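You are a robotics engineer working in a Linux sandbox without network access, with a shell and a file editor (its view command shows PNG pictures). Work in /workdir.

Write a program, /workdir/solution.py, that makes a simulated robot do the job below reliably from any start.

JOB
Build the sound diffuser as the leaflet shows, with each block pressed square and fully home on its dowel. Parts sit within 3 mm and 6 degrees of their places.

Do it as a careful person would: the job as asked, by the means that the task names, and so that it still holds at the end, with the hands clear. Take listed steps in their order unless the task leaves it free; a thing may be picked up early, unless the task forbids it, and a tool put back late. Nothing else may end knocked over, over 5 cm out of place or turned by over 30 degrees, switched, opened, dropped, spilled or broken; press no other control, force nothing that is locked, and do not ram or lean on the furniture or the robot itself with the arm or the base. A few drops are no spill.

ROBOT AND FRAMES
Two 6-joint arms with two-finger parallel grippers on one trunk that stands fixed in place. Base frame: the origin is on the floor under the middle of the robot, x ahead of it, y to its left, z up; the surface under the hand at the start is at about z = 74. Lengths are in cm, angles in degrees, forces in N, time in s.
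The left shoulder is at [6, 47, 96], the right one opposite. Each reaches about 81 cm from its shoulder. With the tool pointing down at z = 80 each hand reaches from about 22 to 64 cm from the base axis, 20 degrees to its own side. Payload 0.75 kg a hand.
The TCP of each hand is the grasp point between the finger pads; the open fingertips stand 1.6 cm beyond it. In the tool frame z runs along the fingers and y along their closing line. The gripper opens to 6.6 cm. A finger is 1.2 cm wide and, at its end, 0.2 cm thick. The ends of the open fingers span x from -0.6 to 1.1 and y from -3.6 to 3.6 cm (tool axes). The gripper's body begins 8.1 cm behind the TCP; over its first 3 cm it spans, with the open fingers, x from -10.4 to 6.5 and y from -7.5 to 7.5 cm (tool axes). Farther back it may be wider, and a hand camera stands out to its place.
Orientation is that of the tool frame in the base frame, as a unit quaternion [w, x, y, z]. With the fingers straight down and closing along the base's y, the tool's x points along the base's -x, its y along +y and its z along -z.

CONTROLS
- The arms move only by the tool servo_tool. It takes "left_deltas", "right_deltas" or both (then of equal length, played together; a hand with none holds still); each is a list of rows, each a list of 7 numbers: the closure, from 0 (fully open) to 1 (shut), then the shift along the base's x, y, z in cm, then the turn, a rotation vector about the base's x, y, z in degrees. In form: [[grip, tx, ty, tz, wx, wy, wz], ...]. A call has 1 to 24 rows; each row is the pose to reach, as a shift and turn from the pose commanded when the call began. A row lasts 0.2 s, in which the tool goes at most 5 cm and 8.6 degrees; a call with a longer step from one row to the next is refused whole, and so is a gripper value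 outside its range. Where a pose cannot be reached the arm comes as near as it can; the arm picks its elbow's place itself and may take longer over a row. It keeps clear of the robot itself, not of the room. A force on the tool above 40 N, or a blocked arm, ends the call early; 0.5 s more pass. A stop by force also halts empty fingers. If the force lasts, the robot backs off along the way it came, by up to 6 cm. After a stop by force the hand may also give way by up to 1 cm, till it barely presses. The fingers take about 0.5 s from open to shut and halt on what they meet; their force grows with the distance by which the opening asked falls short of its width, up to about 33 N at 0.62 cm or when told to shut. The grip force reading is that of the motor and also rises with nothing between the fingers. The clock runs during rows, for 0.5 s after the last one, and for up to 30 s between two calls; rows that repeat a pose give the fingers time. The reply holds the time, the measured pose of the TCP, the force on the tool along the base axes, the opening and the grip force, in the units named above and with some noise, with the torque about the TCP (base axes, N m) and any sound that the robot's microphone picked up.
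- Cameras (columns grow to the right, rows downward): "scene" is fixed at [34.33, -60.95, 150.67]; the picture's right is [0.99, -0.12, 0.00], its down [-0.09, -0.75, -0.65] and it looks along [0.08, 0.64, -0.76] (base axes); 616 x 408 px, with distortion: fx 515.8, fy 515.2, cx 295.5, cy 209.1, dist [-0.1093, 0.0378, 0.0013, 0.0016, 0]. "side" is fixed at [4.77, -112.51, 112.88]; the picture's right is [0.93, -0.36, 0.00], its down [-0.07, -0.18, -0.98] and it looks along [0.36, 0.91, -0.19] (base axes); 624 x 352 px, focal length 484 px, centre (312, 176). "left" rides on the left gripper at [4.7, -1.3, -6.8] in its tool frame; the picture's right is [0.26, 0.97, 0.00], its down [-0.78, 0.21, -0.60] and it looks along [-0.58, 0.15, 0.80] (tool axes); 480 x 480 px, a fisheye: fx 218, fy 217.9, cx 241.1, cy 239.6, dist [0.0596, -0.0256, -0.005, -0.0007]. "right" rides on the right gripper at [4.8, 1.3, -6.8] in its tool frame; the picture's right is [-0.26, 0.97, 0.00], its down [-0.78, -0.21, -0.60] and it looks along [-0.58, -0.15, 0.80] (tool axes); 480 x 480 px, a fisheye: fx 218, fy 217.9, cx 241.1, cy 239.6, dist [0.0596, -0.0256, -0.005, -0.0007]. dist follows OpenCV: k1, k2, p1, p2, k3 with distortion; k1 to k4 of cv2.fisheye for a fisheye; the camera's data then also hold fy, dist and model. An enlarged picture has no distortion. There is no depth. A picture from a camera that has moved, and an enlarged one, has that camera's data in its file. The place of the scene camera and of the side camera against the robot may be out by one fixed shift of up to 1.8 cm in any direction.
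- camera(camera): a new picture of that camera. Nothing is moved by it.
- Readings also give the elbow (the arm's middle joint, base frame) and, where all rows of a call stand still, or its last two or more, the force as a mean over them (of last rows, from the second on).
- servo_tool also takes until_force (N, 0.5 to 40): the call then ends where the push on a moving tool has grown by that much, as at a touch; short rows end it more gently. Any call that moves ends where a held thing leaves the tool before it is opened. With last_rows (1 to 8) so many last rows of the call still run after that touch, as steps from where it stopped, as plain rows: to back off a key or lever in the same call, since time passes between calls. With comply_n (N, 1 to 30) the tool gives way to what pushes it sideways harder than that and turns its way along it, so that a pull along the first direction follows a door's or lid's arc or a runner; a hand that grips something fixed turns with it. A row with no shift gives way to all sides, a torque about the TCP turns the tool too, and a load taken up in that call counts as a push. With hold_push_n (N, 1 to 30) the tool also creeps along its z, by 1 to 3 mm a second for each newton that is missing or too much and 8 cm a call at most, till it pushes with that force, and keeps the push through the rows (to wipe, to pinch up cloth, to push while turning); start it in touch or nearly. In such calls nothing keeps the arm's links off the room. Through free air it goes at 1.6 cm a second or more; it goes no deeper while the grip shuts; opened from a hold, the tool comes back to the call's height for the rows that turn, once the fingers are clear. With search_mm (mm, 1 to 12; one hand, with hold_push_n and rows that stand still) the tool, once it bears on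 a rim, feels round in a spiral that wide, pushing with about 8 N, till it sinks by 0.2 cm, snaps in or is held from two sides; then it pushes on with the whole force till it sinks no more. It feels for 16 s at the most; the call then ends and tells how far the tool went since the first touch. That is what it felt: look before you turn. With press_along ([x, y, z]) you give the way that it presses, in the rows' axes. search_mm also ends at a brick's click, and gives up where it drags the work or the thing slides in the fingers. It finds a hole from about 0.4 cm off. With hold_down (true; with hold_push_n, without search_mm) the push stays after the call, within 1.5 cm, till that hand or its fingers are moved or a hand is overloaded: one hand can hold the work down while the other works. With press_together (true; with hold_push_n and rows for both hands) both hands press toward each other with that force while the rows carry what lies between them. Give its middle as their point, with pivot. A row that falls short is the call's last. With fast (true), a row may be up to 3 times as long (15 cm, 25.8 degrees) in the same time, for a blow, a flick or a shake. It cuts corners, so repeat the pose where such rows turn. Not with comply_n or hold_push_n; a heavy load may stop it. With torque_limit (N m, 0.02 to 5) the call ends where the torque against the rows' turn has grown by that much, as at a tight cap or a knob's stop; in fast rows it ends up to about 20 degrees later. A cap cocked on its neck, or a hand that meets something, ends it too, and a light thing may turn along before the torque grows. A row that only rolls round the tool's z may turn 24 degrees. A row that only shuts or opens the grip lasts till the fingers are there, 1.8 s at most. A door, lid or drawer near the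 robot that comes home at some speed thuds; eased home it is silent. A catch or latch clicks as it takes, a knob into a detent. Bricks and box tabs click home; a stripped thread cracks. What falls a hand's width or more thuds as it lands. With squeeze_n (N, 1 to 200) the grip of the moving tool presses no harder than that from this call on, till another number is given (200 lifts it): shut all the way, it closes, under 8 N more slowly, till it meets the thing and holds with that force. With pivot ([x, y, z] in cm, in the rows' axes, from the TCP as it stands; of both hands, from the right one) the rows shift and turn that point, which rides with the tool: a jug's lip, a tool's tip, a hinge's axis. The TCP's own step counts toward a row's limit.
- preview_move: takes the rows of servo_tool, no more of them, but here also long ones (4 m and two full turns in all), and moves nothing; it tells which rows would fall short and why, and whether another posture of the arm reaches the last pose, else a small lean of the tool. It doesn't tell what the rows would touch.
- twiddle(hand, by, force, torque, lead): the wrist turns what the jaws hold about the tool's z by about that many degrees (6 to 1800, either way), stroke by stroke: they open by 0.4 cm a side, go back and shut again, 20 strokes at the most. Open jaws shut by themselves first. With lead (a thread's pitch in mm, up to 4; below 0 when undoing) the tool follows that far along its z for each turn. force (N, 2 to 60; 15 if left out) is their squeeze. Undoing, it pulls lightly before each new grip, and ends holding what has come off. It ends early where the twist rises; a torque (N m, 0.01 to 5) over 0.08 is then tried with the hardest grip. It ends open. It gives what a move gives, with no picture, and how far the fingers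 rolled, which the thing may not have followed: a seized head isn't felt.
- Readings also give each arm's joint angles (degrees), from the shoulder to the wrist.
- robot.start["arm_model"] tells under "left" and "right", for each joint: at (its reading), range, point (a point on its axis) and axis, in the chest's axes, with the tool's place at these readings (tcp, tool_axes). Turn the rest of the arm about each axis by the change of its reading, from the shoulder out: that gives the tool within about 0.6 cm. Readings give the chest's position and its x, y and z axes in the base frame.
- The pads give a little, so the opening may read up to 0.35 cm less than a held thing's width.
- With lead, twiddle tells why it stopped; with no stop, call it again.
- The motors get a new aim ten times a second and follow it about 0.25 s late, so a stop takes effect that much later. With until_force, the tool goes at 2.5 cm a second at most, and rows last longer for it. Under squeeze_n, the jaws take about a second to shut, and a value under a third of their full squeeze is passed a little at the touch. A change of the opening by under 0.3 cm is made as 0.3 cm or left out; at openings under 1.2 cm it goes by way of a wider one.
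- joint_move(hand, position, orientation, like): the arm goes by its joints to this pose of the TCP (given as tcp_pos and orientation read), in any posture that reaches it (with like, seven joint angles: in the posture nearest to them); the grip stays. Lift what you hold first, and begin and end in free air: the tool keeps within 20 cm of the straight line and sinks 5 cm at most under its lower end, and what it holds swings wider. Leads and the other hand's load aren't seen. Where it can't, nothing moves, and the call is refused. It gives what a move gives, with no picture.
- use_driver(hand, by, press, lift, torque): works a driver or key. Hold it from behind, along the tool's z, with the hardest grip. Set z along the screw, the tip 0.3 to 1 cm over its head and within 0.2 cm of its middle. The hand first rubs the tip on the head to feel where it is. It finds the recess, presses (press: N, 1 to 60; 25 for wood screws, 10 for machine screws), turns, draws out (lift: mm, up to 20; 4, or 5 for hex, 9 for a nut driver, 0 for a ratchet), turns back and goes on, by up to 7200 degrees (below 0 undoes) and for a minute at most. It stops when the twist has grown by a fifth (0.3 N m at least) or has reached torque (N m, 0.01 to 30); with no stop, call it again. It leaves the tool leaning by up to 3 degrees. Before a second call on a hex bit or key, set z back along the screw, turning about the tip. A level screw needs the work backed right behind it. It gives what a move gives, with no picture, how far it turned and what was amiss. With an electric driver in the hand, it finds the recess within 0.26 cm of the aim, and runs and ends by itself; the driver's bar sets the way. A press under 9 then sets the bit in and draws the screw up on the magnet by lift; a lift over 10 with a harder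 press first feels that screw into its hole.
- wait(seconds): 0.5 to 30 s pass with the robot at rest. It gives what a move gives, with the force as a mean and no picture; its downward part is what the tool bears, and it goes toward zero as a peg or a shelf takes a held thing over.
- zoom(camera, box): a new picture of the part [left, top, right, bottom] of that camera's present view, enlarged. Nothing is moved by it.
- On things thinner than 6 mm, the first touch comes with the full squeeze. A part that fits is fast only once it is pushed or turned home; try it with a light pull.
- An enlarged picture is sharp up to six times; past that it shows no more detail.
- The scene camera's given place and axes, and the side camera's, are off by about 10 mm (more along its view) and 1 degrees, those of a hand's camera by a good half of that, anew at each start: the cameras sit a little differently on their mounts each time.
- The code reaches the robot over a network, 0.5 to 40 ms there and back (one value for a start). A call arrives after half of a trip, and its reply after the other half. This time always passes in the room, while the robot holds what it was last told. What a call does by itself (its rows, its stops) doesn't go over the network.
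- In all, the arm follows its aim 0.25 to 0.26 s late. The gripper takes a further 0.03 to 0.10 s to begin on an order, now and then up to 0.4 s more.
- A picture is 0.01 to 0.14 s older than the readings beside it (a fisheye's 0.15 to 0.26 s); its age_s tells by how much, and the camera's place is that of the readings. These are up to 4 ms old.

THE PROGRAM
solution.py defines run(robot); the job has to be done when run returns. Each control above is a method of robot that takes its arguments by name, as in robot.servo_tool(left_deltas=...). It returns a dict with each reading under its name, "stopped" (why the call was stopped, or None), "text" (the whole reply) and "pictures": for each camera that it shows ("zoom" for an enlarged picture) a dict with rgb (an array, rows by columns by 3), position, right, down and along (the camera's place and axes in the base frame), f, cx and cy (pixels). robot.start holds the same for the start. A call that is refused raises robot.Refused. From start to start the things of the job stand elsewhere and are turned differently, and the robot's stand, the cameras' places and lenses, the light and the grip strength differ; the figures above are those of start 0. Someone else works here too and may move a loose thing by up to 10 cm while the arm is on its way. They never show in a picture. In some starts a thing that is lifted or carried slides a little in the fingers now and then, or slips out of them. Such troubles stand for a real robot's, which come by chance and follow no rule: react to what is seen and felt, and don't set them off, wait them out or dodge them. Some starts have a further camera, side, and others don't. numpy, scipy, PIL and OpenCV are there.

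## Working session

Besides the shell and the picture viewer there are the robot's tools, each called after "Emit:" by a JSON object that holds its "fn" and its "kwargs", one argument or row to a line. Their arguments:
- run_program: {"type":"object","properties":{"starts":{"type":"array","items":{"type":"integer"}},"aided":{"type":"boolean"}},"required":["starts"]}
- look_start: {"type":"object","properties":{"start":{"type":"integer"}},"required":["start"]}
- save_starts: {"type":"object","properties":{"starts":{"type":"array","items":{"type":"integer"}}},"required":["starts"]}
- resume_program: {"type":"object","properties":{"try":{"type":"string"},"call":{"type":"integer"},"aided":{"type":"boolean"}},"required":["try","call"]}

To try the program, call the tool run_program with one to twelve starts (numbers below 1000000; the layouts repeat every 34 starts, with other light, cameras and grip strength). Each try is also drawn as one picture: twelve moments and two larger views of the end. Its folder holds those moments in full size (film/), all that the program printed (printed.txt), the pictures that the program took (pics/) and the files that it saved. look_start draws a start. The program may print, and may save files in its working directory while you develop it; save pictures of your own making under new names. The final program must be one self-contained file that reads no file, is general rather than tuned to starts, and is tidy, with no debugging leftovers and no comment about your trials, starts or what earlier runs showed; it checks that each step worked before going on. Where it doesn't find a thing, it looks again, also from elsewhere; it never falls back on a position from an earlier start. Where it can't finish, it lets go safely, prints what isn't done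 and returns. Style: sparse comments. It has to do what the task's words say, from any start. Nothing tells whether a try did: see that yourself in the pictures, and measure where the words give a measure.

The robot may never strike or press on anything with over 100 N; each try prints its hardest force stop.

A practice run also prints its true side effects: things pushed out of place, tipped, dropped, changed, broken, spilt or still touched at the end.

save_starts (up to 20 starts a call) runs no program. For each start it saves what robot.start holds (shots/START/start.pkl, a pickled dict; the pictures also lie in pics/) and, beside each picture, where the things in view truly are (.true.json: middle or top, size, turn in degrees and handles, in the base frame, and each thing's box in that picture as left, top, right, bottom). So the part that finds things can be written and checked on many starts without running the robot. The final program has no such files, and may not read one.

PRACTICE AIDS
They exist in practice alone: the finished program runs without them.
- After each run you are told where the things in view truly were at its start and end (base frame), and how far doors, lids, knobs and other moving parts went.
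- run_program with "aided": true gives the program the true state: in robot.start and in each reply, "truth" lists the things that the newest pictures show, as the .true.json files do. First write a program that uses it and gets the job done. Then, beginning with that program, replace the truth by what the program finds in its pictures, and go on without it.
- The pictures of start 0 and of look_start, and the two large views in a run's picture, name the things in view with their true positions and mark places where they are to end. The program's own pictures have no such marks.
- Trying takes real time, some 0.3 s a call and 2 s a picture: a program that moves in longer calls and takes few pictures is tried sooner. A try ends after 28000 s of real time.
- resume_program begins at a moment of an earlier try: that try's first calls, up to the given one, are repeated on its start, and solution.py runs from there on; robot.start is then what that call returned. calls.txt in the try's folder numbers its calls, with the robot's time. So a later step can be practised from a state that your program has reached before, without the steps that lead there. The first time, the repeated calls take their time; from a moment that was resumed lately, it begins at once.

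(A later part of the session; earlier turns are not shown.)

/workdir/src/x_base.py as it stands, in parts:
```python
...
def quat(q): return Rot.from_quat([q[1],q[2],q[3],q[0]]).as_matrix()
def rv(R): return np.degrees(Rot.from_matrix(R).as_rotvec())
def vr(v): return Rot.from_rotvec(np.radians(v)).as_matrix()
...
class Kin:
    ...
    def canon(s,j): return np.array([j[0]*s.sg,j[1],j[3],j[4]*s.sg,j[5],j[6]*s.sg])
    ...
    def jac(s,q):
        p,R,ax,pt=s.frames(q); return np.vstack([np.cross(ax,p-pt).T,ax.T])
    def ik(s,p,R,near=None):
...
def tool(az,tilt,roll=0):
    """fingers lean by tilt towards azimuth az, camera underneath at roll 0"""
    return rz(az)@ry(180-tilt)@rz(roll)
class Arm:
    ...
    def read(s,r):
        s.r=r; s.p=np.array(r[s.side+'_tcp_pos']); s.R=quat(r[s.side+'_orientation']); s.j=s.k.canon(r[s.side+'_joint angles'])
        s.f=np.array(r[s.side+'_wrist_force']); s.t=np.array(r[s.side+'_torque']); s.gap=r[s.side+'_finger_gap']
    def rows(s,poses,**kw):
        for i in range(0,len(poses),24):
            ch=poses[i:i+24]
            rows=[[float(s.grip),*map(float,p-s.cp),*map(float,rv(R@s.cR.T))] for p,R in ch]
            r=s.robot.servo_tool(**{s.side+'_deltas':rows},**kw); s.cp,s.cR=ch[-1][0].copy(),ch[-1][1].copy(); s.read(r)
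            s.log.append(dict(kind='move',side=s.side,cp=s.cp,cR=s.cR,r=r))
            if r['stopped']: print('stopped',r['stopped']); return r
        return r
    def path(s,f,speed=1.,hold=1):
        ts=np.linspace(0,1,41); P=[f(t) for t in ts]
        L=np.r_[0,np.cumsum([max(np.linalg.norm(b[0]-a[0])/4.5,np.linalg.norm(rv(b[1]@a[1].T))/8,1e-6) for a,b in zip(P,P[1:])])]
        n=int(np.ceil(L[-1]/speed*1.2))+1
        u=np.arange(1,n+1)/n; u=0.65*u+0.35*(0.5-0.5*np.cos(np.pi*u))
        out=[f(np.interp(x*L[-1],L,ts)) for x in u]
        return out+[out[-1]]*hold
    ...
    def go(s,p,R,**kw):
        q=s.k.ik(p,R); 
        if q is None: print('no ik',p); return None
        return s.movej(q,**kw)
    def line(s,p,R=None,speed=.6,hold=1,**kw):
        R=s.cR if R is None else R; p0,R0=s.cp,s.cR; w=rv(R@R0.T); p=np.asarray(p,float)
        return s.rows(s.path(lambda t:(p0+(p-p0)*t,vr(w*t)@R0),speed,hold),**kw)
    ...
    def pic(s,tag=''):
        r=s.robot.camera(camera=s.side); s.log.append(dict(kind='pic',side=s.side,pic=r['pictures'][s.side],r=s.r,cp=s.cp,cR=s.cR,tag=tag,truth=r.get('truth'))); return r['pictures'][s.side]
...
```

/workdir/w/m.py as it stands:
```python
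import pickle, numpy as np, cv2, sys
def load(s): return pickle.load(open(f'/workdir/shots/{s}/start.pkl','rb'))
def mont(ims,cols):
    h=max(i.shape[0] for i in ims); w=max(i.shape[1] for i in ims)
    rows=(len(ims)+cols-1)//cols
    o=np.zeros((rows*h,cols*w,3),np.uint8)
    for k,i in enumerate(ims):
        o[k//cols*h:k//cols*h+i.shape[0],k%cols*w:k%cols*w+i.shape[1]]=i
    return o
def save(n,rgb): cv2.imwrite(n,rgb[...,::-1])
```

```bash
cd /workdir/w; cat > a1.py <<'E'
import sys; sys.path.insert(0,'../src')
from x_base import *
np.set_printoptions(precision=2,suppress=True,linewidth=200)
for run in ('005_start0','005_start9'):
  L=pickle.load(open(f'../runs/{run}/log.pkl','rb'))['log']
  for side in ('right','left'):
    k=Kin(side); X=[];Y=[]
    for e in L:
        if e['kind']=='pic' and e['side']==side:
            r=e['r']; j=k.canon(r[side+'_joint angles']); p=np.array(r[side+'_tcp_pos']); R=quat(r[side+'_orientation'])
            J=k.jac(j); w=np.r_[np.array(r[side+'_wrist_force'])/100,r[side+'_torque']]; tau=J.T@w
            qc=k.ik(e['cp'],e['cR'],j)
            if run=='005_start0' and side=='right': print(p-e['cp'],rv(R@e['cR'].T),'dq',j-qc,'tau',tau)
            X.append(tau);Y.append(j-qc)
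    X=np.array(X);Y=np.array(Y)
    for i in range(6):
        c=np.polyfit(X[:,i],Y[:,i],1); print(run,side,i,c,'res',np.std(Y[:,i]-np.polyval(c,X[:,i])).round(2),'tau range',X[:,i].min().round(2),X[:,i].max().round(2))
E
python3 a1.py
```

```text
[-0.48 -0.28 -0.26] [-0.3   0.2   0.53] dq [ 0.1  -1.63  3.51 -0.06 -1.5   0.27] tau [-1.67  1.76  4.61  0.44  4.22  0.01]
[-0.06 -0.26 -0.24] [ 0.34  0.11 -0.52] dq [-0.25 -1.22  2.84  0.34 -1.78  0.28] tau [-0.1   2.84  5.4  -0.1   4.52  0.02]
[-0.1   0.04 -1.29] [-2.26  2.97 -0.55] dq [-0.    2.82 -2.37  0.8   3.24 -0.3 ] tau [ 0.63 -0.13 -3.76  0.08 -2.62  0.08]
[-0.21 -0.37  0.23] [-0.28  1.78  0.37] dq [-0.57 -0.4  -0.35  2.04  1.23 -2.17] tau [-0.16 -0.06  1.58  0.2   1.34 -0.02]
[-0.25 -0.28  0.11] [-0.39  1.82  0.57] dq [-0.5   0.47 -1.26  1.1   2.42 -1.06] tau [-0.07  1.84  4.7  -0.15  3.   -0.03]
[ 0.06 -0.52  0.08] [-1.92  1.26 -0.38] dq [-0.31  1.96 -3.94 -0.2   4.19  0.3 ] tau [ 0.17  3.04  5.34 -0.18  4.62  0.01]
[ 0.06  0.08 -0.98] [-0.55  2.15  1.1 ] dq [-0.35  2.19 -1.32  0.49  2.01 -0.68] tau [-0.81  0.22 -3.34  0.4  -2.19 -0.08]
[-0.04 -0.08 -0.96] [-0.15  1.18 -0.3 ] dq [-0.26  1.09  0.12  0.59  0.02 -0.23] tau [-1.01  0.53 -3.14  0.23 -2.    0.01]
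[ 0.02 -0.14 -0.12] [ 0.07  1.86 -0.6 ] dq [-0.58  1.25 -1.91  1.4   1.92  0.34] tau [ 0.24  2.79  5.05 -0.06  4.1   0.06]
[-0.09  0.21 -2.09] [-1.87  1.17  0.36] dq [ 0.46  1.92  0.42 -0.8  -0.3   0.13] tau [ 1.01 -1.22 -5.    0.01 -4.43 -0.05]
[-0.08 -0.26  0.44] [-0.22 -0.97 -0.31] dq [ 0.19 -1.02  1.2  -0.89 -0.63  0.54] tau [-0.64 -2.22 -2.02 -0.48 -0.67  0.03]
[-0.03 -0.24 -1.6 ] [-0.9   2.22 -0.18] dq [-0.53  1.83 -0.13  1.25  0.7  -0.64] tau [-1.06  0.16 -3.78  0.03 -2.59 -0.02]
[-0.52 -0.06 -1.22] [-0.42  1.54  0.39] dq [ 0.01  0.8   0.73  1.1   0.   -0.97] tau [0.29 1.37 1.66 0.2  0.81 0.03]
[-0.14 -0.39 -0.15] [-1.28 -0.48 -0.24] dq [ 0.25 -0.61  1.49 -1.28 -0.37  0.42] tau [-0.03  2.6   5.43 -0.06  4.25 -0.04]
[-0.15 -0.45 -2.51] [-1.71  1.05 -0.62] dq [ 0.    1.38  1.85 -0.48 -1.24  0.3 ] tau [-0.8  -1.26 -5.1   0.09 -4.22 -0.02]
[ 0.01 -0.18 -0.15] [-0.94  1.88 -0.19] dq [-0.33  3.11 -5.89  0.7   4.72 -0.59] tau [-0.71 -2.28 -2.58 -0.26 -1.91  0.03]
[ 0.09 -0.07 -2.33] [-1.54  0.78  0.04] dq [-0.12  1.76  1.06 -0.19 -1.05  0.01] tau [ 0.7  -1.4  -5.28 -0.   -4.09  0.03]
[-0.55 -0.17 -1.72] [-1.25  0.96  0.09] dq [ 0.41  1.54  0.7  -1.12 -0.59  1.17] tau [ 0.95  1.8  -2.22  0.02 -1.19 -0.04]
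[-0.22 -0.08 -0.23] [0.21 1.83 0.45] dq [-0.41  0.6  -1.07  1.22  2.01 -0.64] tau [1.1  2.48 5.32 0.03 3.55 0.07]
[-0.04 -0.06  0.11] [0.96 0.09 0.19] dq [-0.24 -0.65  1.11  0.92 -1.11 -0.78] tau [-0.31 -1.7  -2.11 -0.06 -1.15  0.02]
[-0.1   0.06 -1.27] [-0.68  2.2   0.47] dq [-0.45  1.71 -0.44  2.71  0.49 -2.53] tau [ 0.    0.6  -3.27 -0.09 -1.94  0.08]
[-0.13 -0.32 -0.12] [-0.79  1.73  0.24] dq [-0.43  0.65 -1.06  0.89  2.22 -0.18] tau [ 0.73  1.87  4.83 -0.35  3.51 -0.05]
005_start0 right 0 [ 0.07 -0.17] res 0.3 tau range -1.67 1.1
005_start0 right 1 [-0.18  1.  ] res 1.26 tau range -2.28 3.04
005_start0 right 2 [-0.   -0.21] res 2.08 tau range -5.28 5.43
005_start0 right 3 [0.5  0.48] res 0.99 tau range -0.48 0.44
005_start0 right 4 [0.09 0.73] res 1.8 tau range -4.43 4.62
005_start0 right 5 [-4.2  -0.29] res 0.82 tau range -0.08 0.08
005_start0 left 0 [-0.22  0.07] res 0.32 tau range -0.92 0.71
005_start0 left 1 [-0.27  1.37] res 1.55 tau range -2.18 2.74
005_start0 left 2 [ 0.17 -1.48] res 1.69 tau range -4.53 4.76
005_start0 left 3 [ 2.08 -0.31] res 1.05 tau range -0.26 0.21
005_start0 left 4 [-0.23  2.13] res 1.56 tau range -3.84 4.12
005_start0 left 5 [-4.29  0.41] res 0.76 tau range -0.07 0.05
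005_start9 right 0 [ 0.09 -0.1 ] res 0.35 tau range -0.97 1.2
005_start9 right 1 [-0.14  1.01] res 0.88 tau range -1.8 3.31
005_start9 right 2 [ 0.01 -0.48] res 1.04 tau range -3.64 5.17
005_start9 right 3 [-2.1  0.1] res 0.79 tau range -0.37 0.33
005_start9 right 4 [0.06 0.85] res 1.2 tau range -3.02 4.07
005_start9 right 5 [-0.17 -0.17] res 0.67 tau range -0.06 0.05
005_start9 left 0 [0.02 0.12] res 0.29 tau range -1.55 0.89
005_start9 left 1 [-0.1   1.73] res 1.52 tau range -2.63 3.63
005_start9 left 2 [ 0.01 -1.58] res 2.07 tau range -4.75 5.47
005_start9 left 3 [-0.43 -0.37] res 0.91 tau range -0.28 0.31
005_start9 left 4 [-0.01  1.9 ] res 1.96 tau range -3.85 4.26
005_start9 left 5 [0.44 0.38] res 0.78 tau range -0.06 0.08
```

```bash
cd /workdir/w; python3 -c "
from m import *
I=[]
for run in ('005_start0','005_start6','005_start9','005_start16'):
    L=pickle.load(open(f'../runs/{run}/log.pkl','rb'))['log']
    P=[e for e in L if e['kind']=='pic']
    I+=[P[i]['pic']['rgb'] for i in (0,7,25)]
save('a.png',mont(I,4))
"
```

```text
(no output)
```

View /workdir/w/a.png

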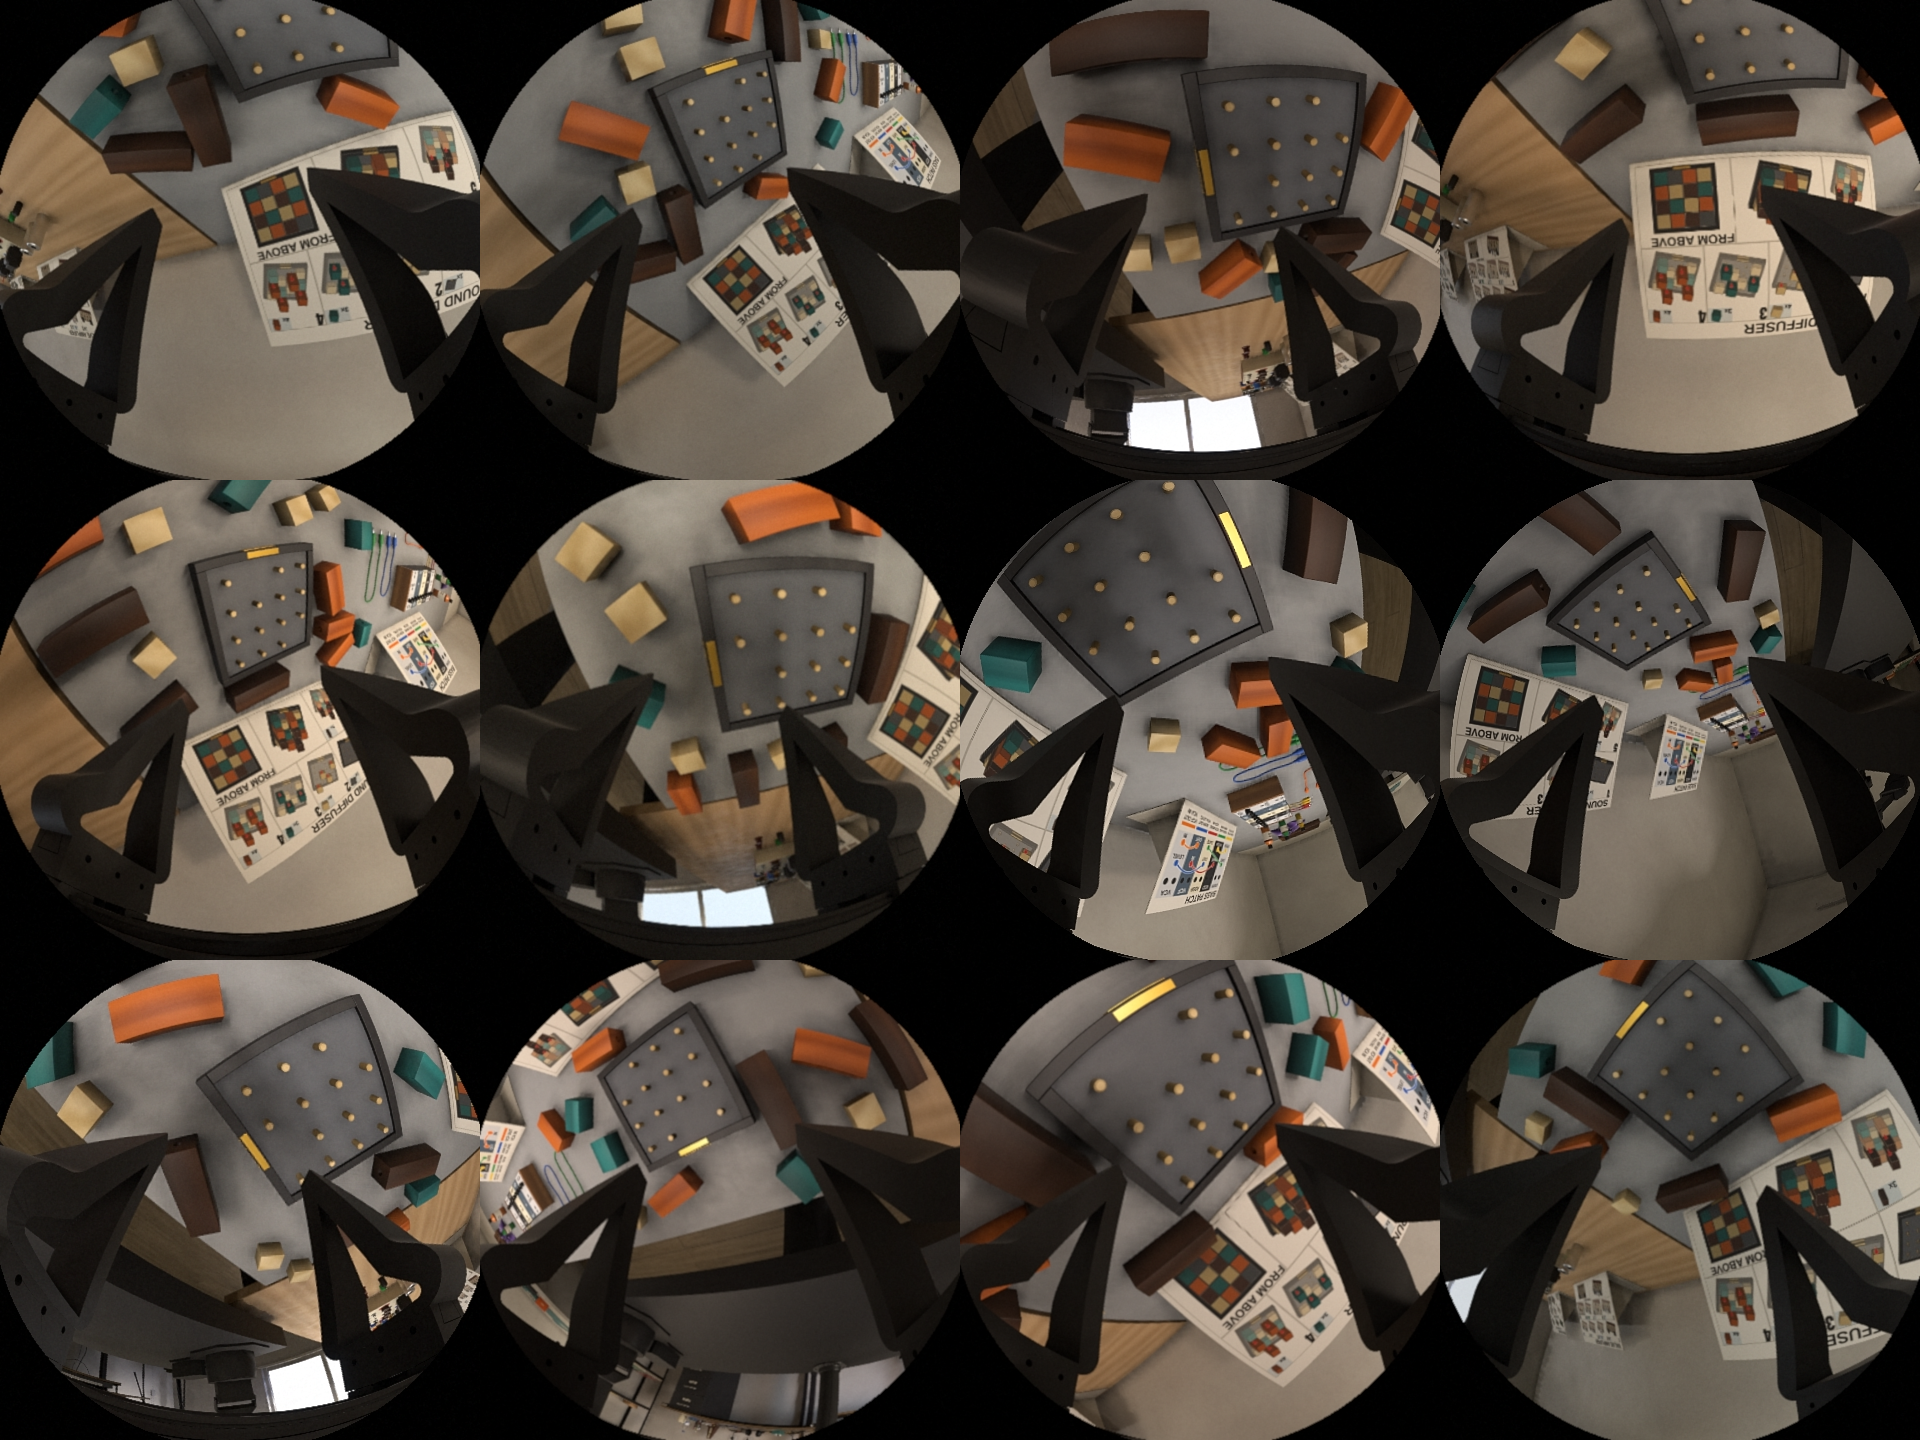

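```bash
cd /workdir/src; cat >> x_base.py <<'E'
def settle(a,p,R,n=4,tol=0.1,atol=0.5,gain=1.0):
    for i in range(n):
        e=np.asarray(p)-a.p; w=rv(R@a.R.T)
        if np.linalg.norm(e)<tol and np.linalg.norm(w)<atol: break
        a.line(a.cp+gain*e,vr(gain*w)@a.cR)
    return np.asarray(p)-a.p, rv(R@a.R.T)
np.set_printoptions(precision=2,suppress=True,linewidth=200)
OUT=open('out.txt','w')
def P(*a): print(*a,file=OUT,flush=True)
E
cat > x2.py <<'E'
def run(robot):
    log=[]; A={h:Arm(robot,h,log) for h in ('left','right')}
    A['left'].go([25,30,104],tool(-40,0))
    a=A['right']
    r=robot.joint_move(hand='right',position=[41,-12,88],orientation=[0,0,1,0]); a.read(r); a.cp=np.array([41,-12,88.]); a.cR=tool(0,0)
    P('jm',a.p,rv(a.R@a.cR.T))
    for z in (76,80,86):
      for t in (0,20,40,50,60,70):
        lo,hi=50,82
        for it in range(7):
            d=(lo+hi)/2; p=a.k.base+[d*np.cos(.7),d*np.sin(.7),z-96]; R=tool(40.1,t)
            w=rv(R@a.cR.T)
            r=robot.preview_move(right_deltas=[[0,*map(float,(p-a.cp)*u),*map(float,w*u)] for u in (.25,.5,.75,1)])
            if 'short' in r['text']: hi=d; txt=r['text']
            else: lo=d
        p=a.k.base+[lo*np.cos(.7),lo*np.sin(.7),z-96]
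        P(z,t,'%.1f'%lo,a.k.ik(p,R),txt[:150])
    def stair(name,dp,dw,seq):
        for s in seq:
            a.rows([(a.cp+np.array(dp)*s,vr(np.array(dw)*s)@a.cR)]); a.pic(name)
            P(name,a.cp,rv(a.cR@tool(0,0).T),'|',a.p,rv(a.R@tool(0,0).T),a.j,a.f,a.t)
    stair('z',[0,0,.3],[0,0,0],[1]*10+[-1]*20+[1]*10)
    stair('x',[.15,0,0],[0,0,0],[1]*6+[-1]*12+[1]*6)
    stair('wy',[0,0,0],[0,.7,0],[1]*6+[-1]*12+[1]*6)
    stair('wz',[0,0,0],[0,0,.7],[1]*3+[-1]*6+[1]*3)
    pickle.dump(dict(log=log,start=robot.start),open('log.pkl','wb'))
E
cat x_base.py x2.py > ../solution.py
```

```text
(no output)
```

Emit:
{"fn": "run_program", "kwargs": {
  "starts": [0],
  "aided": true
}}

```text
start 0: the program ran to its end; ended at 77 s after 328 calls; force stops 0; side effects: none; picture: runs/006_start0/film.png
truly, at the start (base frame, cm): diffuser board middle [48.9, -1.5, 75.7], turned -90.0 degrees; cream block middle [48.8, -17.8, 75.5], turned 75.0 degrees; cream block middle [29.3, -10.8, 75.5], turned -103.0 degrees; cream block middle [35.7, -10.8, 75.5], turned 87.0 degrees; cream block middle [38.6, 23.5, 75.5], turned -7.0 degrees; teal block middle [50.4, -25.0, 76.0], turned -85.0 degrees; teal block middle [31.1, 22.5, 76.0], turned 17.0 degrees; teal block middle [60.2, 23.9, 76.0], turned -53.0 degrees; orange block middle [47.7, 24.9, 76.0], turned -33.0 degrees; orange block middle [41.0, -17.9, 76.0], turned -139.0 degrees; orange block middle [32.5, 3.3, 76.0], turned 151.0 degrees; orange block middle [62.7, 2.6, 76.0], turned -109.0 degrees; brown block middle [36.0, 12.1, 76.0], turned -11.0 degrees; brown block middle [58.9, -15.6, 76.0], turned -12.0 degrees; brown block middle [59.6, -24.6, 76.0], turned 60.0 degrees; green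 plug middle [38.1, 30.5, 74.6], turned -90.0 degrees
truly, at the end (base frame, cm): diffuser board middle [48.9, -1.5, 75.7], turned -90.0 degrees; cream block middle [48.8, -17.8, 75.5], turned 75.0 degrees; cream block middle [29.3, -10.8, 75.5], turned -103.0 degrees; cream block middle [35.7, -10.8, 75.5], turned 87.0 degrees; cream block middle [38.6, 23.5, 75.5], turned -7.0 degrees; teal block middle [50.4, -25.0, 76.0], turned -85.0 degrees; teal block middle [31.1, 22.5, 76.0], turned 17.0 degrees; teal block middle [60.2, 23.9, 76.0], turned -53.0 degrees; orange block middle [47.7, 24.9, 76.0], turned -33.0 degrees; orange block middle [41.0, -17.9, 76.0], turned -139.0 degrees; orange block middle [32.5, 3.3, 76.0], turned 151.0 degrees; orange block middle [62.7, 2.6, 76.0], turned -109.0 degrees; brown block middle [36.0, 12.1, 76.0], turned -11.0 degrees; brown block middle [58.9, -15.6, 76.0], turned -12.0 degrees; brown block middle [59.6, -24.6, 76.0], turned 60.0 degrees; green plug middle [38.1, 30.5, 74.6], turned -90.0 degrees
```

```bash
cd /workdir; d=$(ls -d runs/* | tail -1); cut -c1-190 $d/out.txt | sed 's/  */ /g'
```

```text
jm [ 40.5 -12.39 87.46] [-1.03 1.03 -0.11]
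76 0 60.0 None right hand would fall short: row 4 (row 4: joint 2 at its end (1 is at the shoulder); short by 0.5 cm and 1.0 degrees; no clear posture reaches the la
76 20 66.5 None right hand would fall short: row 4 (row 4: joint 2 at its end (1 is at the shoulder); short by 0.5 cm and 1.0 degrees; no clear posture reaches the la
76 40 71.5 [40.11 69.64 38.86 -0.01 31.51 0.02] right hand would fall short: row 4 (row 4: joint 2 at its end (1 is at the shoulder); short by 0.4 cm and 1.0 degrees; no clear posture reach
76 50 73.0 [40.11 69.59 44. -0.02 16.41 0.03] right hand would fall short: row 4 (row 4: joint 2 at its end (1 is at the shoulder); short by 0.3 cm and 1.0 degrees; no clear posture reach
76 60 62.8 [ 40.11 51.77 90.94 0.02 -22.71 -0.02] right hand would fall short: row 4 (row 4: the arm can't take that pose from this posture; short by 4.4 cm and 17.0 degrees; another po
76 70 50.0 [ 40.11 46.4 123.29 0.01 -59.68 -0. ] right hand would fall short: row 4 (row 4: joint 6 at its end (1 is at the shoulder); short by 2.8 cm and 17.0 degrees; another posture
80 0 60.5 None right hand would fall short: row 4 (row 4: joint 2 at its end (1 is at the shoulder); short by 0.6 cm and 1.0 degrees; no clear posture reaches the la
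80 20 67.2 None right hand would fall short: row 4 (row 4: joint 2 at its end (1 is at the shoulder); short by 0.8 cm and 1.0 degrees; no clear posture reaches the la
80 40 72.8 None right hand would fall short: row 4 (row 4: joint 2 at its end (1 is at the shoulder); short by 0.7 cm and 1.0 degrees; no clear posture reaches the la
80 50 74.5 [40.11 69.94 35.16 -0.02 24.9 0.02] right hand would fall short: row 4 (row 4: joint 2 at its end (1 is at the shoulder); short by 0.5 cm and 1.0 degrees; no clear posture reach
80 60 55.5 [ 40.11 37.98 111.99 0.02 -29.96 -0.01] right hand would fall short: row 4 (row 4: the arm can't take that pose from this posture; short by 2.8 cm and 18.0 degrees; another po
80 70 50.0 [ 40.11 38.42 126.33 0.01 -54.75 -0. ] right hand would fall short: row 4 (row 4: joint 6 at its end (1 is at the shoulder); short by 1.7 cm and 14.0 degrees; another posture
86 0 60.0 None right hand would fall short: row 4 (row 4: joint 2 at its end (1 is at the shoulder); short by 0.5 cm and 2.0 degrees; no clear posture reaches the la
86 20 66.8 [40.11 68.4 15.28 -0. 76.32 0.01] right hand would fall short: row 4 (row 4: joint 2 at its end (1 is at the shoulder); short by 0.4 cm and 1.0 degrees; no clear posture reach
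86 40 73.2 None right hand would fall short: row 4 (row 4: joint 2 at its end (1 is at the shoulder); short by 0.8 cm and 1.0 degrees; no clear posture reaches the la
86 50 75.5 None right hand would fall short: row 4 (row 4: joint 2 at its end (1 is at the shoulder); short by 0.5 cm and 1.0 degrees; no clear posture reaches the la
86 60 50.0 [ 40.11 22.25 125.99 0.02 -28.24 -0.01] right hand would fall short: row 4 (row 4: joint 6 at its end (1 is at the shoulder); short by 0.4 cm and 4.0 degrees; another posture 
86 70 69.8 [ 40.11 50.07 76.39 0.03 -16.46 -0.03] right hand would fall short: row 4 (row 4: the arm can't take that pose from this posture; short by 4.0 cm and 15.0 degrees; another po
z [ 41. -12. 88.3] [0. 0. 0.] | [ 40.6 -12.29 87.48] [-0.8 0.92 -0.11] [45.1 33. 77.4 0.1 70.9 45.1] [-9.6 -9.5 -1.8] [ 0.09 -0.19 0.02]
z [ 41. -12. 88.6] [0. 0. 0.] | [ 40.65 -12.24 87.76] [-0.92 0.92 -0.11] [45. 33. 76.9 0.1 71.4 45.1] [-9.8 -8.5 -1. ] [ 0.07 -0.21 0.03]
z [ 41. -12. 88.9] [0. 0. 0.] | [ 40.68 -12.29 87.86] [-1.03 1.15 -0.11] [45. 33. 76.6 0.1 71.9 45. ] [-8.7 -8.2 -2.3] [ 0.07 -0.18 -0.02]
z [ 41. -12. 89.2] [0. 0. 0.] | [ 40.69 -12.27 88.02] [-1.03 1.15 -0.11] [45. 33. 76.3 0.1 72.4 45. ] [-9.4 -7.7 -2.7] [ 0.07 -0.17 0.03]
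z [ 41. -12. 89.5] [0. 0. 0.] | [ 40.64 -12.32 88.06] [-1.26 1.37 -0.11] [45. 33. 76.2 0.1 72.7 45. ] [-7.3 -7.3 -2.1] [ 0.06 -0.17 0. ]
z [ 41. -12. 89.8] [0. 0. 0.] | [ 40.61 -12.36 88.14] [-1.37 1.49 -0.11] [45. 33. 76. 0.1 73.1 45. ] [-4.8 -4.1 -2.7] [ 0.1 -0.2 -0.01]
z [ 41. -12. 90.1] [0. 0. 0.] | [ 40.57 -12.39 88.31] [-1.6 1.83 -0.11] [45. 33. 75.7 0.1 73.7 45. ] [-4.9 -5.3 -4.2] [ 0.11 -0.17 0.03]
z [ 41. -12. 90.4] [0. 0. 0.] | [ 40.5 -12.45 88.41] [-1.95 1.95 -0.11] [45. 33. 75.5 0.1 74.2 45. ] [-4.2 -4.4 -5.1] [ 0.05 -0.15 -0.02]
z [ 41. -12. 90.7] [0. 0. 0.] | [ 40.53 -12.43 88.59] [-1.95 1.95 -0.11] [45. 33. 75.2 0.1 74.6 45. ] [-5.3 -3.2 -5. ] [ 0.11 -0.17 0.01]
z [ 41. -12. 91.] [0. 0. 0.] | [ 40.51 -12.43 88.75] [-1.95 2.18 -0.11] [45. 33. 74.9 0.1 75.1 45. ] [-3.5 -3. -5.8] [ 0.13 -0.17 0.03]
z [ 41. -12. 90.7] [0. 0. 0.] | [ 40.54 -12.41 88.78] [-1.95 2.06 -0.11] [45. 33. 74.9 0.1 75. 45. ] [ 1.8 1.7 -2.8] [-0.16 0.11 0.01]
z [ 41. -12. 90.4] [0. 0. 0.] | [ 40.68 -12.3 88.79] [-1.6 1.72 -0.11] [45. 33. 74.9 0.1 74.5 45. ] [ 3.5 5.3 -0.4] [-0.14 0.09 -0.01]
z [ 41. -12. 90.1] [0. 0. 0.] | [ 40.78 -12.21 88.76] [-1.26 1.37 -0.23] [45. 32.9 74.9 0.1 74.1 45. ] [7.3 7.7 0.8] [-0.18 0.13 -0.04]
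z [ 41. -12. 89.8] [0. 0. 0.] | [ 40.85 -12.15 88.66] [-1.03 1.15 -0.23] [45. 32.9 75.2 0.1 73.4 45. ] [5.7 6.4 2. ] [-0.2 0.1 -0.03]
z [ 41. -12. 89.5] [0. 0. 0.] | [ 40.88 -12.12 88.62] [-0.92 1.03 -0.23] [45. 32.9 75.3 0.1 73.2 45. ] [3.2 4. 1.3] [-0.16 0.12 0.02]
z [ 41. -12. 89.2] [0. 0. 0.] | [ 40.87 -12.1 88.41] [-0.69 0.92 -0.23] [45. 32.9 75.6 0.1 72.6 45. ] [5.2 5.5 3.6] [-0.2 0.08 -0.01]
z [ 41. -12. 88.9] [0. 0. 0.] | [ 40.89 -12.09 88.29] [-0.57 0.69 -0.23] [45. 32.9 75.9 0.1 72.1 45. ] [4.2 4.4 2.4] [-0.18 0.14 0. ]
z [ 41. -12. 88.6] [0. 0. 0.] | [ 40.95 -12.06 88.2 ] [-0.34 0.57 -0.23] [45. 32.9 76. 0.1 71.8 45. ] [2.1 2.8 3.5] [-0.16 0.06 -0.01]
z [ 41. -12. 88.3] [0. 0. 0.] | [ 40.89 -12.11 87.9 ] [-0.34 0.46 -0.23] [44.9 32.9 76.7 0.1 71.1 45. ] [3.3 4.1 2.9] [-0.21 0.07 0. ]
z [ 41. -12. 88.] [0. 0. 0.] | [ 40.96 -12.06 87.84] [-0.23 0.46 -0.23] [44.9 33. 76.8 0.1 70.7 45. ] [2. 3.1 3.6] [-0.16 0.13 -0.03]
z [ 41. -12. 87.7] [0. 0. 0.] | [ 40.97 -12.06 87.53] [-0.34 0.46 -0.23] [44.9 33.3 76.8 0.1 70.5 45. ] [0.9 1.6 4.2] [-0.17 0.11 0.02]
z [ 41. -12. 87.4] [0. 0. 0.] | [ 41.01 -12.03 87.19] [-0.23 0.34 -0.23] [44.9 33.5 77. 0.1 69.8 45. ] [2.4 1.9 4.8] [-0.18 0.11 0. ]
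z [ 41. -12. 87.1] [0. 0. 0.] | [ 41.02 -12.03 86.93] [-0.11 0.34 -0.23] [44.9 33.7 77.3 0.1 69.3 45. ] [1.7 2.6 4.1] [-0.14 0.09 -0.03]
z [ 41. -12. 86.8] [0. 0. 0.] | [ 40.97 -12.02 86.69] [-0.23 0.34 -0.23] [44.9 33.8 77.5 0.1 69. 45. ] [1.6 2.5 3.5] [-0.16 0.11 0.03]
z [ 41. -12. 86.5] [0. 0. 0.] | [ 40.94 -12.11 86.38] [-0.23 0.34 -0.23] [44.9 34. 77.9 0.1 68.5 45. ] [0.9 1.3 4.3] [-0.16 0.12 0.02]
z [ 41. -12. 86.2] [0. 0. 0.] | [ 40.96 -12.05 86.05] [-0.23 0.34 -0.23] [44.9 34.3 78.1 0.1 68. 45. ] [1.3 2.3 4.2] [-0.21 0.09 0.02]
z [ 41. -12. 85.9] [0. 0. 0.] | [ 40.99 -12.03 85.75] [-0.23 0.34 -0.23] [44.9 34.6 78.2 0.1 67.7 45. ] [2.4 1.7 3.9] [-0.24 0.12 0. ]
z [ 41. -12. 85.6] [0. 0. 0.] | [ 41.03 -12.02 85.38] [-0.23 0.46 -0.23] [44.9 34.9 78.3 0.2 67.2 45. ] [2.8 2.2 3.1] [-0.18 0.11 0.03]
z [ 41. -12. 85.3] [0. 0. 0.] | [ 40.92 -12.1 85.06] [-0.23 0.46 -0.23] [44.9 35. 78.9 0.2 66.6 45. ] [3.2 1.4 4.4] [-0.13 0.12 0.04]
z [ 41. -12. 85.] [0. 0. 0.] | [ 40.93 -12.09 84.9 ] [-0.23 0.34 -0.23] [44.9 35.1 78.9 0.2 66.3 45. ] [2.2 1.5 4.4] [-0.18 0.09 0. ]
z [ 41. -12. 85.3] [0. 0. 0.] | [ 40.89 -12.14 84.81] [-0.23 0.34 -0.23] [44.9 35.1 79.1 0.2 66.2 45. ] [1.1 1.4 0.9] [ 0.12 -0.18 0.02]
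z [ 41. -12. 85.6] [0. 0. 0.] | [ 40.77 -12.26 84.81] [-0.57 0.8 -0.23] [44.9 35.1 79.1 0.2 66.8 45. ] [-3.9 -2.9 0.5] [ 0.15 -0.16 0. ]
z [ 41. -12. 85.9] [0. 0. 0.] | [ 40.66 -12.38 84.83] [-0.92 1.03 -0.23] [44.9 35.2 79.1 0.2 67.2 45. ] [-4.7 -4.7 -1.1] [ 0.11 -0.16 0.03]
z [ 41. -12. 86.2] [0. 0. 0.] | [ 40.61 -12.42 84.84] [-1.15 1.15 -0.23] [44.9 35.2 79.1 0.2 67.5 45. ] [-4.2 -3.3 -1.3] [ 0.15 -0.2 0.03]
z [ 41. -12. 86.5] [0. 0. 0.] | [ 40.53 -12.49 84.88] [-1.37 1.49 -0.23] [44.9 35.2 78.9 0.2 68. 45. ] [-5.5 -6.5 -2.7] [ 0.09 -0.17 0.02]
z [ 41. -12. 86.8] [0. 0. 0.] | [ 40.48 -12.49 85.02] [-1.6 1.72 -0.23] [44.9 35.2 78.6 0.2 68.6 45. ] [-4.8 -6.4 -3.8] [ 0.11 -0.16 0.01]
z [ 41. -12. 87.1] [0. 0. 0.] | [ 40.5 -12.49 85.23] [-1.6 1.83 -0.23] [44.9 35.1 78.3 0.2 69. 45. ] [-4.2 -4.4 -3.3] [ 0.12 -0.19 0.02]
z [ 41. -12. 87.4] [0. 0. 0.] | [ 40.46 -12.51 85.25] [-1.83 1.95 -0.23] [45. 35.1 78.2 0.2 69.4 45. ] [-5. -4.4 -4.7] [ 0.11 -0.15 0.03]
z [ 41. -12. 87.7] [0. 0. 0.] | [ 40.43 -12.52 85.41] [-1.95 2.06 -0.11] [45. 35.1 77.9 0.2 69.8 45. ] [-4.4 -3.4 -5. ] [ 0.11 -0.14 0.03]
z [ 41. -12. 88.] [0. 0. 0.] | [ 40.48 -12.51 85.61] [-1.95 2.18 -0.11] [45. 35.1 77.6 0.2 70.3 45. ] [-3.1 -2.7 -5.7] [ 0.13 -0.16 0.01]
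x [ 41.15 -12. 88. ] [0. 0. 0.] | [ 40.56 -12.47 85.76] [-1.95 2.06 -0.11] [44.9 35.1 77.3 0.2 70.4 44.9] [-4.2 -3.3 -3.8] [ 0.13 -0.15 0. ]
x [ 41.3 -12. 88. ] [0. 0. 0.] | [ 40.69 -12.4 85.92] [-1.83 1.95 -0.23] [44.8 35.1 77. 0.2 70.7 44.9] [-5.4 -5.1 -4.4] [ 0.11 -0.18 -0.02]
x [ 41.45 -12. 88. ] [0. 0. 0.] | [ 40.84 -12.43 86.07] [-1.72 1.95 -0.23] [44.7 35.1 76.7 0.2 70.9 44.7] [-4.2 -4.6 -3.2] [ 0.15 -0.17 0.02]
x [ 41.6 -12. 88. ] [0. 0. 0.] | [ 41.02 -12.3 86.3 ] [-1.49 1.72 -0.23] [44.6 35. 76.2 0.2 71. 44.7] [-7.1 -5.8 -3.5] [ 0.16 -0.14 -0.02]
x [ 41.75 -12. 88. ] [0. 0. 0.] | [ 41.22 -12.37 86.46] [-1.26 1.6 -0.23] [44.4 35. 75.9 0.2 71.1 44.5] [-6.3 -6. -3.4] [ 0.17 -0.18 0. ]
x [ 41.9 -12. 88. ] [0. 0. 0.] | [ 41.34 -12.38 86.52] [-1.15 1.49 -0.23] [44.3 35. 75.8 0.2 71.2 44.4] [-7.7 -6.8 -2.8] [ 0.09 -0.15 -0.02]
x [ 41.75 -12. 88. ] [0. 0. 0.] | [ 41.35 -12.37 86.53] [-1.15 1.49 -0.23] [44.3 35. 75.7 0.2 71.2 44.4] [-2.8 -2.1 -1.5] [ 0.08 -0.1 0. ]
x [ 41.6 -12. 88. ] [0. 0. 0.] | [ 41.35 -12.37 86.54] [-1.15 1.49 -0.23] [44.3 35. 75.7 0.2 71.2 44.4] [ 3. 3.2 -1. ] [-0.04 0.02 0.01]
x [ 41.45 -12. 88. ] [0. 0. 0.] | [ 41.34 -12.37 86.54] [-1.15 1.49 -0.23] [44.3 35. 75.7 0.2 71.2 44.4] [ 4.5 3.4 -0.9] [0. 0.04 0.01]
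x [ 41.3 -12. 88. ] [0. 0. 0.] | [ 41.29 -12.43 86.47] [-1.26 1.49 -0.23] [44.4 35. 75.9 0.2 71.1 44.4] [ 9.2 8.2 -0.5] [-0.18 0.13 0.04]
x [ 41.15 -12. 88. ] [0. 0. 0.] | [ 41.07 -12.34 86.31] [-1.37 1.6 -0.11] [44.6 35. 76.3 0.2 70.9 44.7] [ 8. 8.4 -0.2] [-0.1 0.19 -0.03]
x [ 41. -12. 88.] [0. 0. 0.] | [ 40.8 -12.38 86.04] [-1.72 1.72 -0.11] [44.8 35. 76.9 0. 70.6 44.9] [10.2 8.8 -0.2] [-0.07 0.2 0. ]
x [ 40.85 -12. 88. ] [0. 0. 0.] | [ 40.67 -12.36 85.96] [-1.83 1.83 -0.11] [45. 35. 77.1 0. 70.5 45. ] [10.5 10. -1. ] [-0.06 0.2 -0.01]
x [ 40.7 -12. 88. ] [0. 0. 0.] | [ 40.42 -12.5 85.68] [-1.95 1.95 -0.11] [45.1 34.9 77.8 0. 70.1 45.1] [10.8 11.1 -2. ] [-0.09 0.22 0. ]
x [ 40.55 -12. 88. ] [0. 0. 0.] | [ 40.32 -12.42 85.72] [-1.83 1.95 -0.11] [45.2 34.8 77.9 0. 70.1 45.3] [11.4 10.7 -1.4] [-0.11 0.19 -0.02]
x [ 40.4 -12. 88. ] [0. 0. 0.] | [ 40.2 -12.48 85.66] [-1.95 1.95 -0.11] [45.3 34.6 78.3 0. 69.8 45.3] [12.4 11.4 -2.4] [-0.12 0.18 0.02]
x [ 40.25 -12. 88. ] [0. 0. 0.] | [ 40.01 -12.4 85.69] [-1.95 1.95 -0.11] [45.5 34.4 78.6 0. 69.7 45.5] [12.1 11.1 -2.8] [-0.11 0.17 0. ]
x [ 40.1 -12. 88. ] [0. 0. 0.] | [ 39.83 -12.34 85.78] [-1.95 1.95 -0.11] [45.7 34.2 78.9 0. 69.7 45.8] [10.8 10.5 -2.3] [-0.09 0.14 0. ]
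x [ 40.25 -12. 88. ] [0. 0. 0.] | [ 39.8 -12.36 85.76] [-1.95 1.95 -0.11] [45.7 34.1 79. 0. 69.6 45.8] [ 8.9 9.9 -3.6] [-0.04 0.13 -0.01]
x [ 40.4 -12. 88. ] [0. 0. 0.] | [ 39.86 -12.43 85.76] [-1.95 1.95 -0.11] [45.6 34.1 79. 0. 69.6 45.7] [ 1.6 1.3 -4.2] [ 0.15 -0.04 -0.05]
x [ 40.55 -12. 88. ] [0. 0. 0.] | [ 39.96 -12.44 85.85] [-1.95 1.83 -0.11] [45.5 34.1 78.8 0. 69.8 45.6] [-5.1 -3.2 -3.9] [ 0.17 -0.12 -0.08]
x [ 40.7 -12. 88. ] [0. 0. 0.] | [ 40.12 -12.34 86.09] [-1.72 1.72 -0.23] [45.5 34.1 78.4 0. 70. 45.6] [-5.3 -4.7 -4.2] [ 0.19 -0.11 -0.05]
x [ 40.85 -12. 88. ] [0. 0. 0.] | [ 40.3 -12.2 86.38] [-1.49 1.37 -0.23] [45.4 34.1 77.8 0. 70.3 45.5] [-6.7 -5.8 -2. ] [ 0.18 -0.1 -0.03]
x [ 41. -12. 88.] [0. 0. 0.] | [ 40.46 -12.21 86.52] [-1.37 1.26 -0.23] [45.2 34.1 77.5 0. 70.4 45.3] [-6.7 -6.7 -3.2] [ 0.17 -0.09 -0.06]
wy [ 41. -12. 88.] [0. 0.7 0. ] | [ 40.62 -12.29 86.75] [-1.15 1.72 -0.11] [44.9 34.1 77. 0.4 71. 44.9] [-5.3 -4.8 -1. ] [ 0.04 -0.13 -0.01]
wy [ 41. -12. 88.] [0. 1.4 0. ] | [ 40.65 -12.32 87.06] [-1.15 2.29 -0.11] [44.7 34.1 76.4 0.9 71.9 44.4] [-9.5 -8.9 -1.7] [ 0.06 -0.17 0. ]
wy [ 41. -12. 88.] [0. 2.1 0. ] | [ 40.63 -12.28 87.26] [-0.92 2.64 -0. ] [44.6 34.1 76. 1.3 72.5 44.1] [ -9.6 -10.2 -0.8] [ 0.06 -0.21 0.01]
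wy [ 41. -12. 88.] [0. 2.8 0. ] | [ 40.7 -12.3 87.33] [-0.69 3.09 -0. ] [44.3 34.2 75.6 1.8 72.9 43.7] [-11.1 -9.9 -2.2] [ 0.1 -0.2 0.01]
wy [ 41. -12. 88.] [0. 3.5 0. ] | [ 40.7 -12.2 87.29] [-1.03 4.13 0.11] [44.2 35.1 74.2 2.3 74.4 43.4] [-11.2 -10.4 -0.4] [ 0.05 -0.18 -0.02]
wy [ 41. -12. 88.] [0. 4.2 0. ] | [ 40.78 -12.21 87.3 ] [-0.8 4.59 0.11] [43.9 35.3 73.9 2.7 74.7 43. ] [-10.9 -11.1 -0.4] [ 0.1 -0.23 -0.02]
wy [ 41. -12. 88.] [0. 3.5 0. ] | [ 40.9 -12.13 87.29] [-0.57 4.36 0.11] [43.9 35.3 73.8 2.7 74.4 43. ] [-0.8 -0.5 1.6] [-0.08 0.18 -0.02]
wy [ 41. -12. 88.] [0. 2.8 0. ] | [ 41.04 -12.14 87.27] [-0.92 3.55 0.11] [44.1 35.3 73.9 1.9 74. 43.4] [5.9 4.7 1.7] [-0.12 0.2 0.03]
wy [ 41. -12. 88.] [0. 2.1 0. ] | [ 41.03 -12.18 86.93] [-0.8 3.44 0.11] [44.1 35.3 74.5 1.9 73.2 43.4] [7.6 5.7 2.1] [-0.1 0.21 0.01]
wy [ 41. -12. 88.] [0. 1.4 0. ] | [ 40.96 -12.2 86.67] [-1.15 2.86 0.11] [44.4 35.3 75.1 1.3 72.5 43.8] [8. 6.2 1.3] [-0.11 0.2 0. ]
wy [ 41. -12. 88.] [0. 0.7 0. ] | [ 40.88 -12.27 86.17] [-1.37 2.18 -0. ] [44.7 35.3 76.1 0.6 71.2 44.4] [10.1 8.8 -0.7] [-0.08 0.18 -0.01]
wy [ 41. -12. 88.] [ 0. -0. 0.] | [ 40.72 -12.4 85.69] [-1.72 1.95 -0. ] [44.8 35.3 77.1 0.3 70.3 44.6] [11.3 10.7 -2.7] [-0.08 0.14 -0.01]
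wy [ 41. -12. 88.] [ 0. -0.7 0. ] | [ 40.79 -12.32 85.69] [-1.83 1.15 -0. ] [45.1 35.1 77.3 -0.4 69.7 45.1] [12.4 11.4 -1.1] [-0.06 0.21 -0.03]
wy [ 41. -12. 88.] [ 0. -1.4 0. ] | [ 40.77 -12.34 85.72] [-1.95 0.92 -0. ] [45.2 35. 77.5 -0.8 69.6 45.4] [11.9 11.2 -1.2] [-0.1 0.19 -0.05]
wy [ 41. -12. 88.] [ 0. -2.1 0. ] | [ 40.7 -12.4 85.74] [-1.83 0. -0. ] [45.4 34.3 78.6 -1.3 68.4 45.9] [10.7 10.6 -2. ] [-0.12 0.14 0. ]
wy [ 41. -12. 88.] [ 0. -2.8 0. ] | [ 40.77 -12.32 85.67] [-1.95 -0.69 -0.11] [45.7 34.3 78.8 -2. 67.8 46.5] [11.3 11.3 -1.7] [-0.12 0.18 0.02]
wy [ 41. -12. 88.] [ 0. -3.5 0. ] | [ 40.7 -12.35 85.74] [-1.6 -1.49 -0.11] [45.9 33.6 79.9 -2.4 66.6 46.9] [11. 11.6 -2.2] [-0.07 0.2 -0.01]
wy [ 41. -12. 88.] [ 0. -4.2 0. ] | [ 40.76 -12.42 85.69] [-1.83 -2.29 -0.11] [46. 33.4 80.4 -3.2 66. 47.4] [10.6 10.5 -2.1] [-0.13 0.23 -0.03]
wy [ 41. -12. 88.] [ 0. -3.5 0. ] | [ 40.61 -12.45 85.69] [-2.06 -1.83 -0.23] [46. 33.4 80.4 -2.9 66.4 47.4] [ 0.1 1.2 -4.5] [ 0.12 -0.21 0.01]
wy [ 41. -12. 88.] [ 0. -2.8 0. ] | [ 40.4 -12.5 85.72] [-2.06 -1.26 -0.11] [46. 33.4 80.4 -2.6 66.9 47.2] [-1.9 -1.3 -4.7] [ 0.11 -0.18 0.04]
wy [ 41. -12. 88.] [ 0. -2.1 0. ] | [ 40.55 -12.44 86.27] [-1.83 -0.69 -0.23] [45.7 33.4 79.3 -1.8 68.2 46.6] [-5.3 -5.1 -3.1] [ 0.07 -0.23 -0.01]
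wy [ 41. -12. 88.] [ 0. -1.4 0. ] | [ 40.49 -12.43 86.39] [-1.49 -0.11 -0.23] [45.5 33.4 79. -1.1 68.6 46.1] [-6. -5.2 -2.9] [ 0.13 -0.18 -0.01]
wy [ 41. -12. 88.] [ 0. -0.7 0. ] | [ 40.59 -12.36 86.77] [-1.26 0.34 -0.11] [45.3 33.4 78.3 -0.7 69.5 45.7] [-8.1 -7.9 -2.4] [ 0.09 -0.24 0.02]
wy [ 41. -12. 88.] [ 0. -0. 0.] | [ 40.61 -12.32 86.91] [-1.15 0.57 -0.11] [45.2 33.4 78. -0.3 69.9 45.3] [-7.7 -7.5 -1.5] [ 0.1 -0.17 0.04]
wz [ 41. -12. 88.] [-0. -0. 0.7] | [ 40.64 -12.36 87.12] [-1.15 0.92 0.34] [45.1 33.4 77.5 -0.2 70.6 44.7] [-9.5 -8.4 -1.6] [ 0.06 -0.24 -0.03]
wz [ 41. -12. 88.] [-0. -0. 1.4] | [ 40.58 -12.26 87.13] [-0.92 1.15 1.49] [45.1 33.4 77.5 0.1 70.6 43.5] [-3.8 -3.3 1.3] [-0.16 0.08 -0.01]
wz [ 41. -12. 88.] [-0. -0. 2.1] | [ 40.63 -12.28 87.13] [-1.03 0.92 1.72] [45.1 33.4 77.4 0. 70.6 43.3] [-5.8 -6.9 -0.5] [ 0.06 0.07 -0.05]
wz [ 41. -12. 88.] [-0. -0. 1.4] | [ 40.66 -12.31 87.15] [-1.03 0.92 1.37] [45.1 33.4 77.4 -0.1 70.6 43.7] [-5.1 -5.7 -0.5] [ 0.01 0.12 -0.01]
wz [ 41. -12. 88.] [-0. -0. 0.7] | [ 40.69 -12.3 87.16] [-1.03 0.8 0.92] [45.1 33.4 77.4 -0.1 70.6 44.1] [-4.6 -4.2 1.2] [-0.09 0.23 0. ]
wz [ 41. -12. 88.] [ 0. -0. -0.] | [ 40.67 -12.28 87.16] [-1.03 0.92 0.23] [45.1 33.4 77.3 -0.1 70.6 44.8] [-4.1 -4.2 -0.2] [ 0.07 -0.2 0.04]
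wz [ 41. -12. 88.] [ 0. -0. -0.7] | [ 40.69 -12.29 87.17] [-1.15 0.8 -0.69] [45.1 33.4 77.3 -0.1 70.6 45.7] [-1.5 -1.7 0.6] [-0.1 0.16 -0.01]
wz [ 41. -12. 88.] [ 0. -0. -1.4] | [ 40.67 -12.27 87.17] [-1.03 0.92 -0.92] [45.1 33.4 77.3 0. 70.7 45.9] [-4.7 -4.8 0.1] [ 0.06 -0.21 0.06]
wz [ 41. -12. 88.] [ 0. -0. -2.1] | [ 40.72 -12.24 87.15] [-1.03 0.8 -1.83] [45.1 33.4 77.3 -0.1 70.5 46.8] [-0.9 -0.4 1.9] [-0.13 0.06 0.04]
wz [ 41. -12. 88.] [ 0. -0. -1.4] | [ 40.67 -12.23 87.15] [-0.92 0.92 -1.37] [45.1 33.4 77.3 0. 70.6 46.4] [-7.5 -6.4 -1. ] [ 0.07 -0.24 -0.02]
wz [ 41. -12. 88.] [ 0. -0. -0.7] | [ 40.69 -12.25 87.15] [-1.03 0.92 -1.03] [45.1 33.4 77.3 0. 70.6 46.1] [-1.2 -0.9 0. ] [-0.05 0.18 -0.02]
wz [ 41. -12. 88.] [ 0. -0. -0.] | [ 40.72 -12.25 87.15] [-1.03 0.8 -0.34] [45.1 33.4 77.3 -0.1 70.6 45.5] [-4.5 -4.3 0. ] [-0.09 0.2 -0.05]
```

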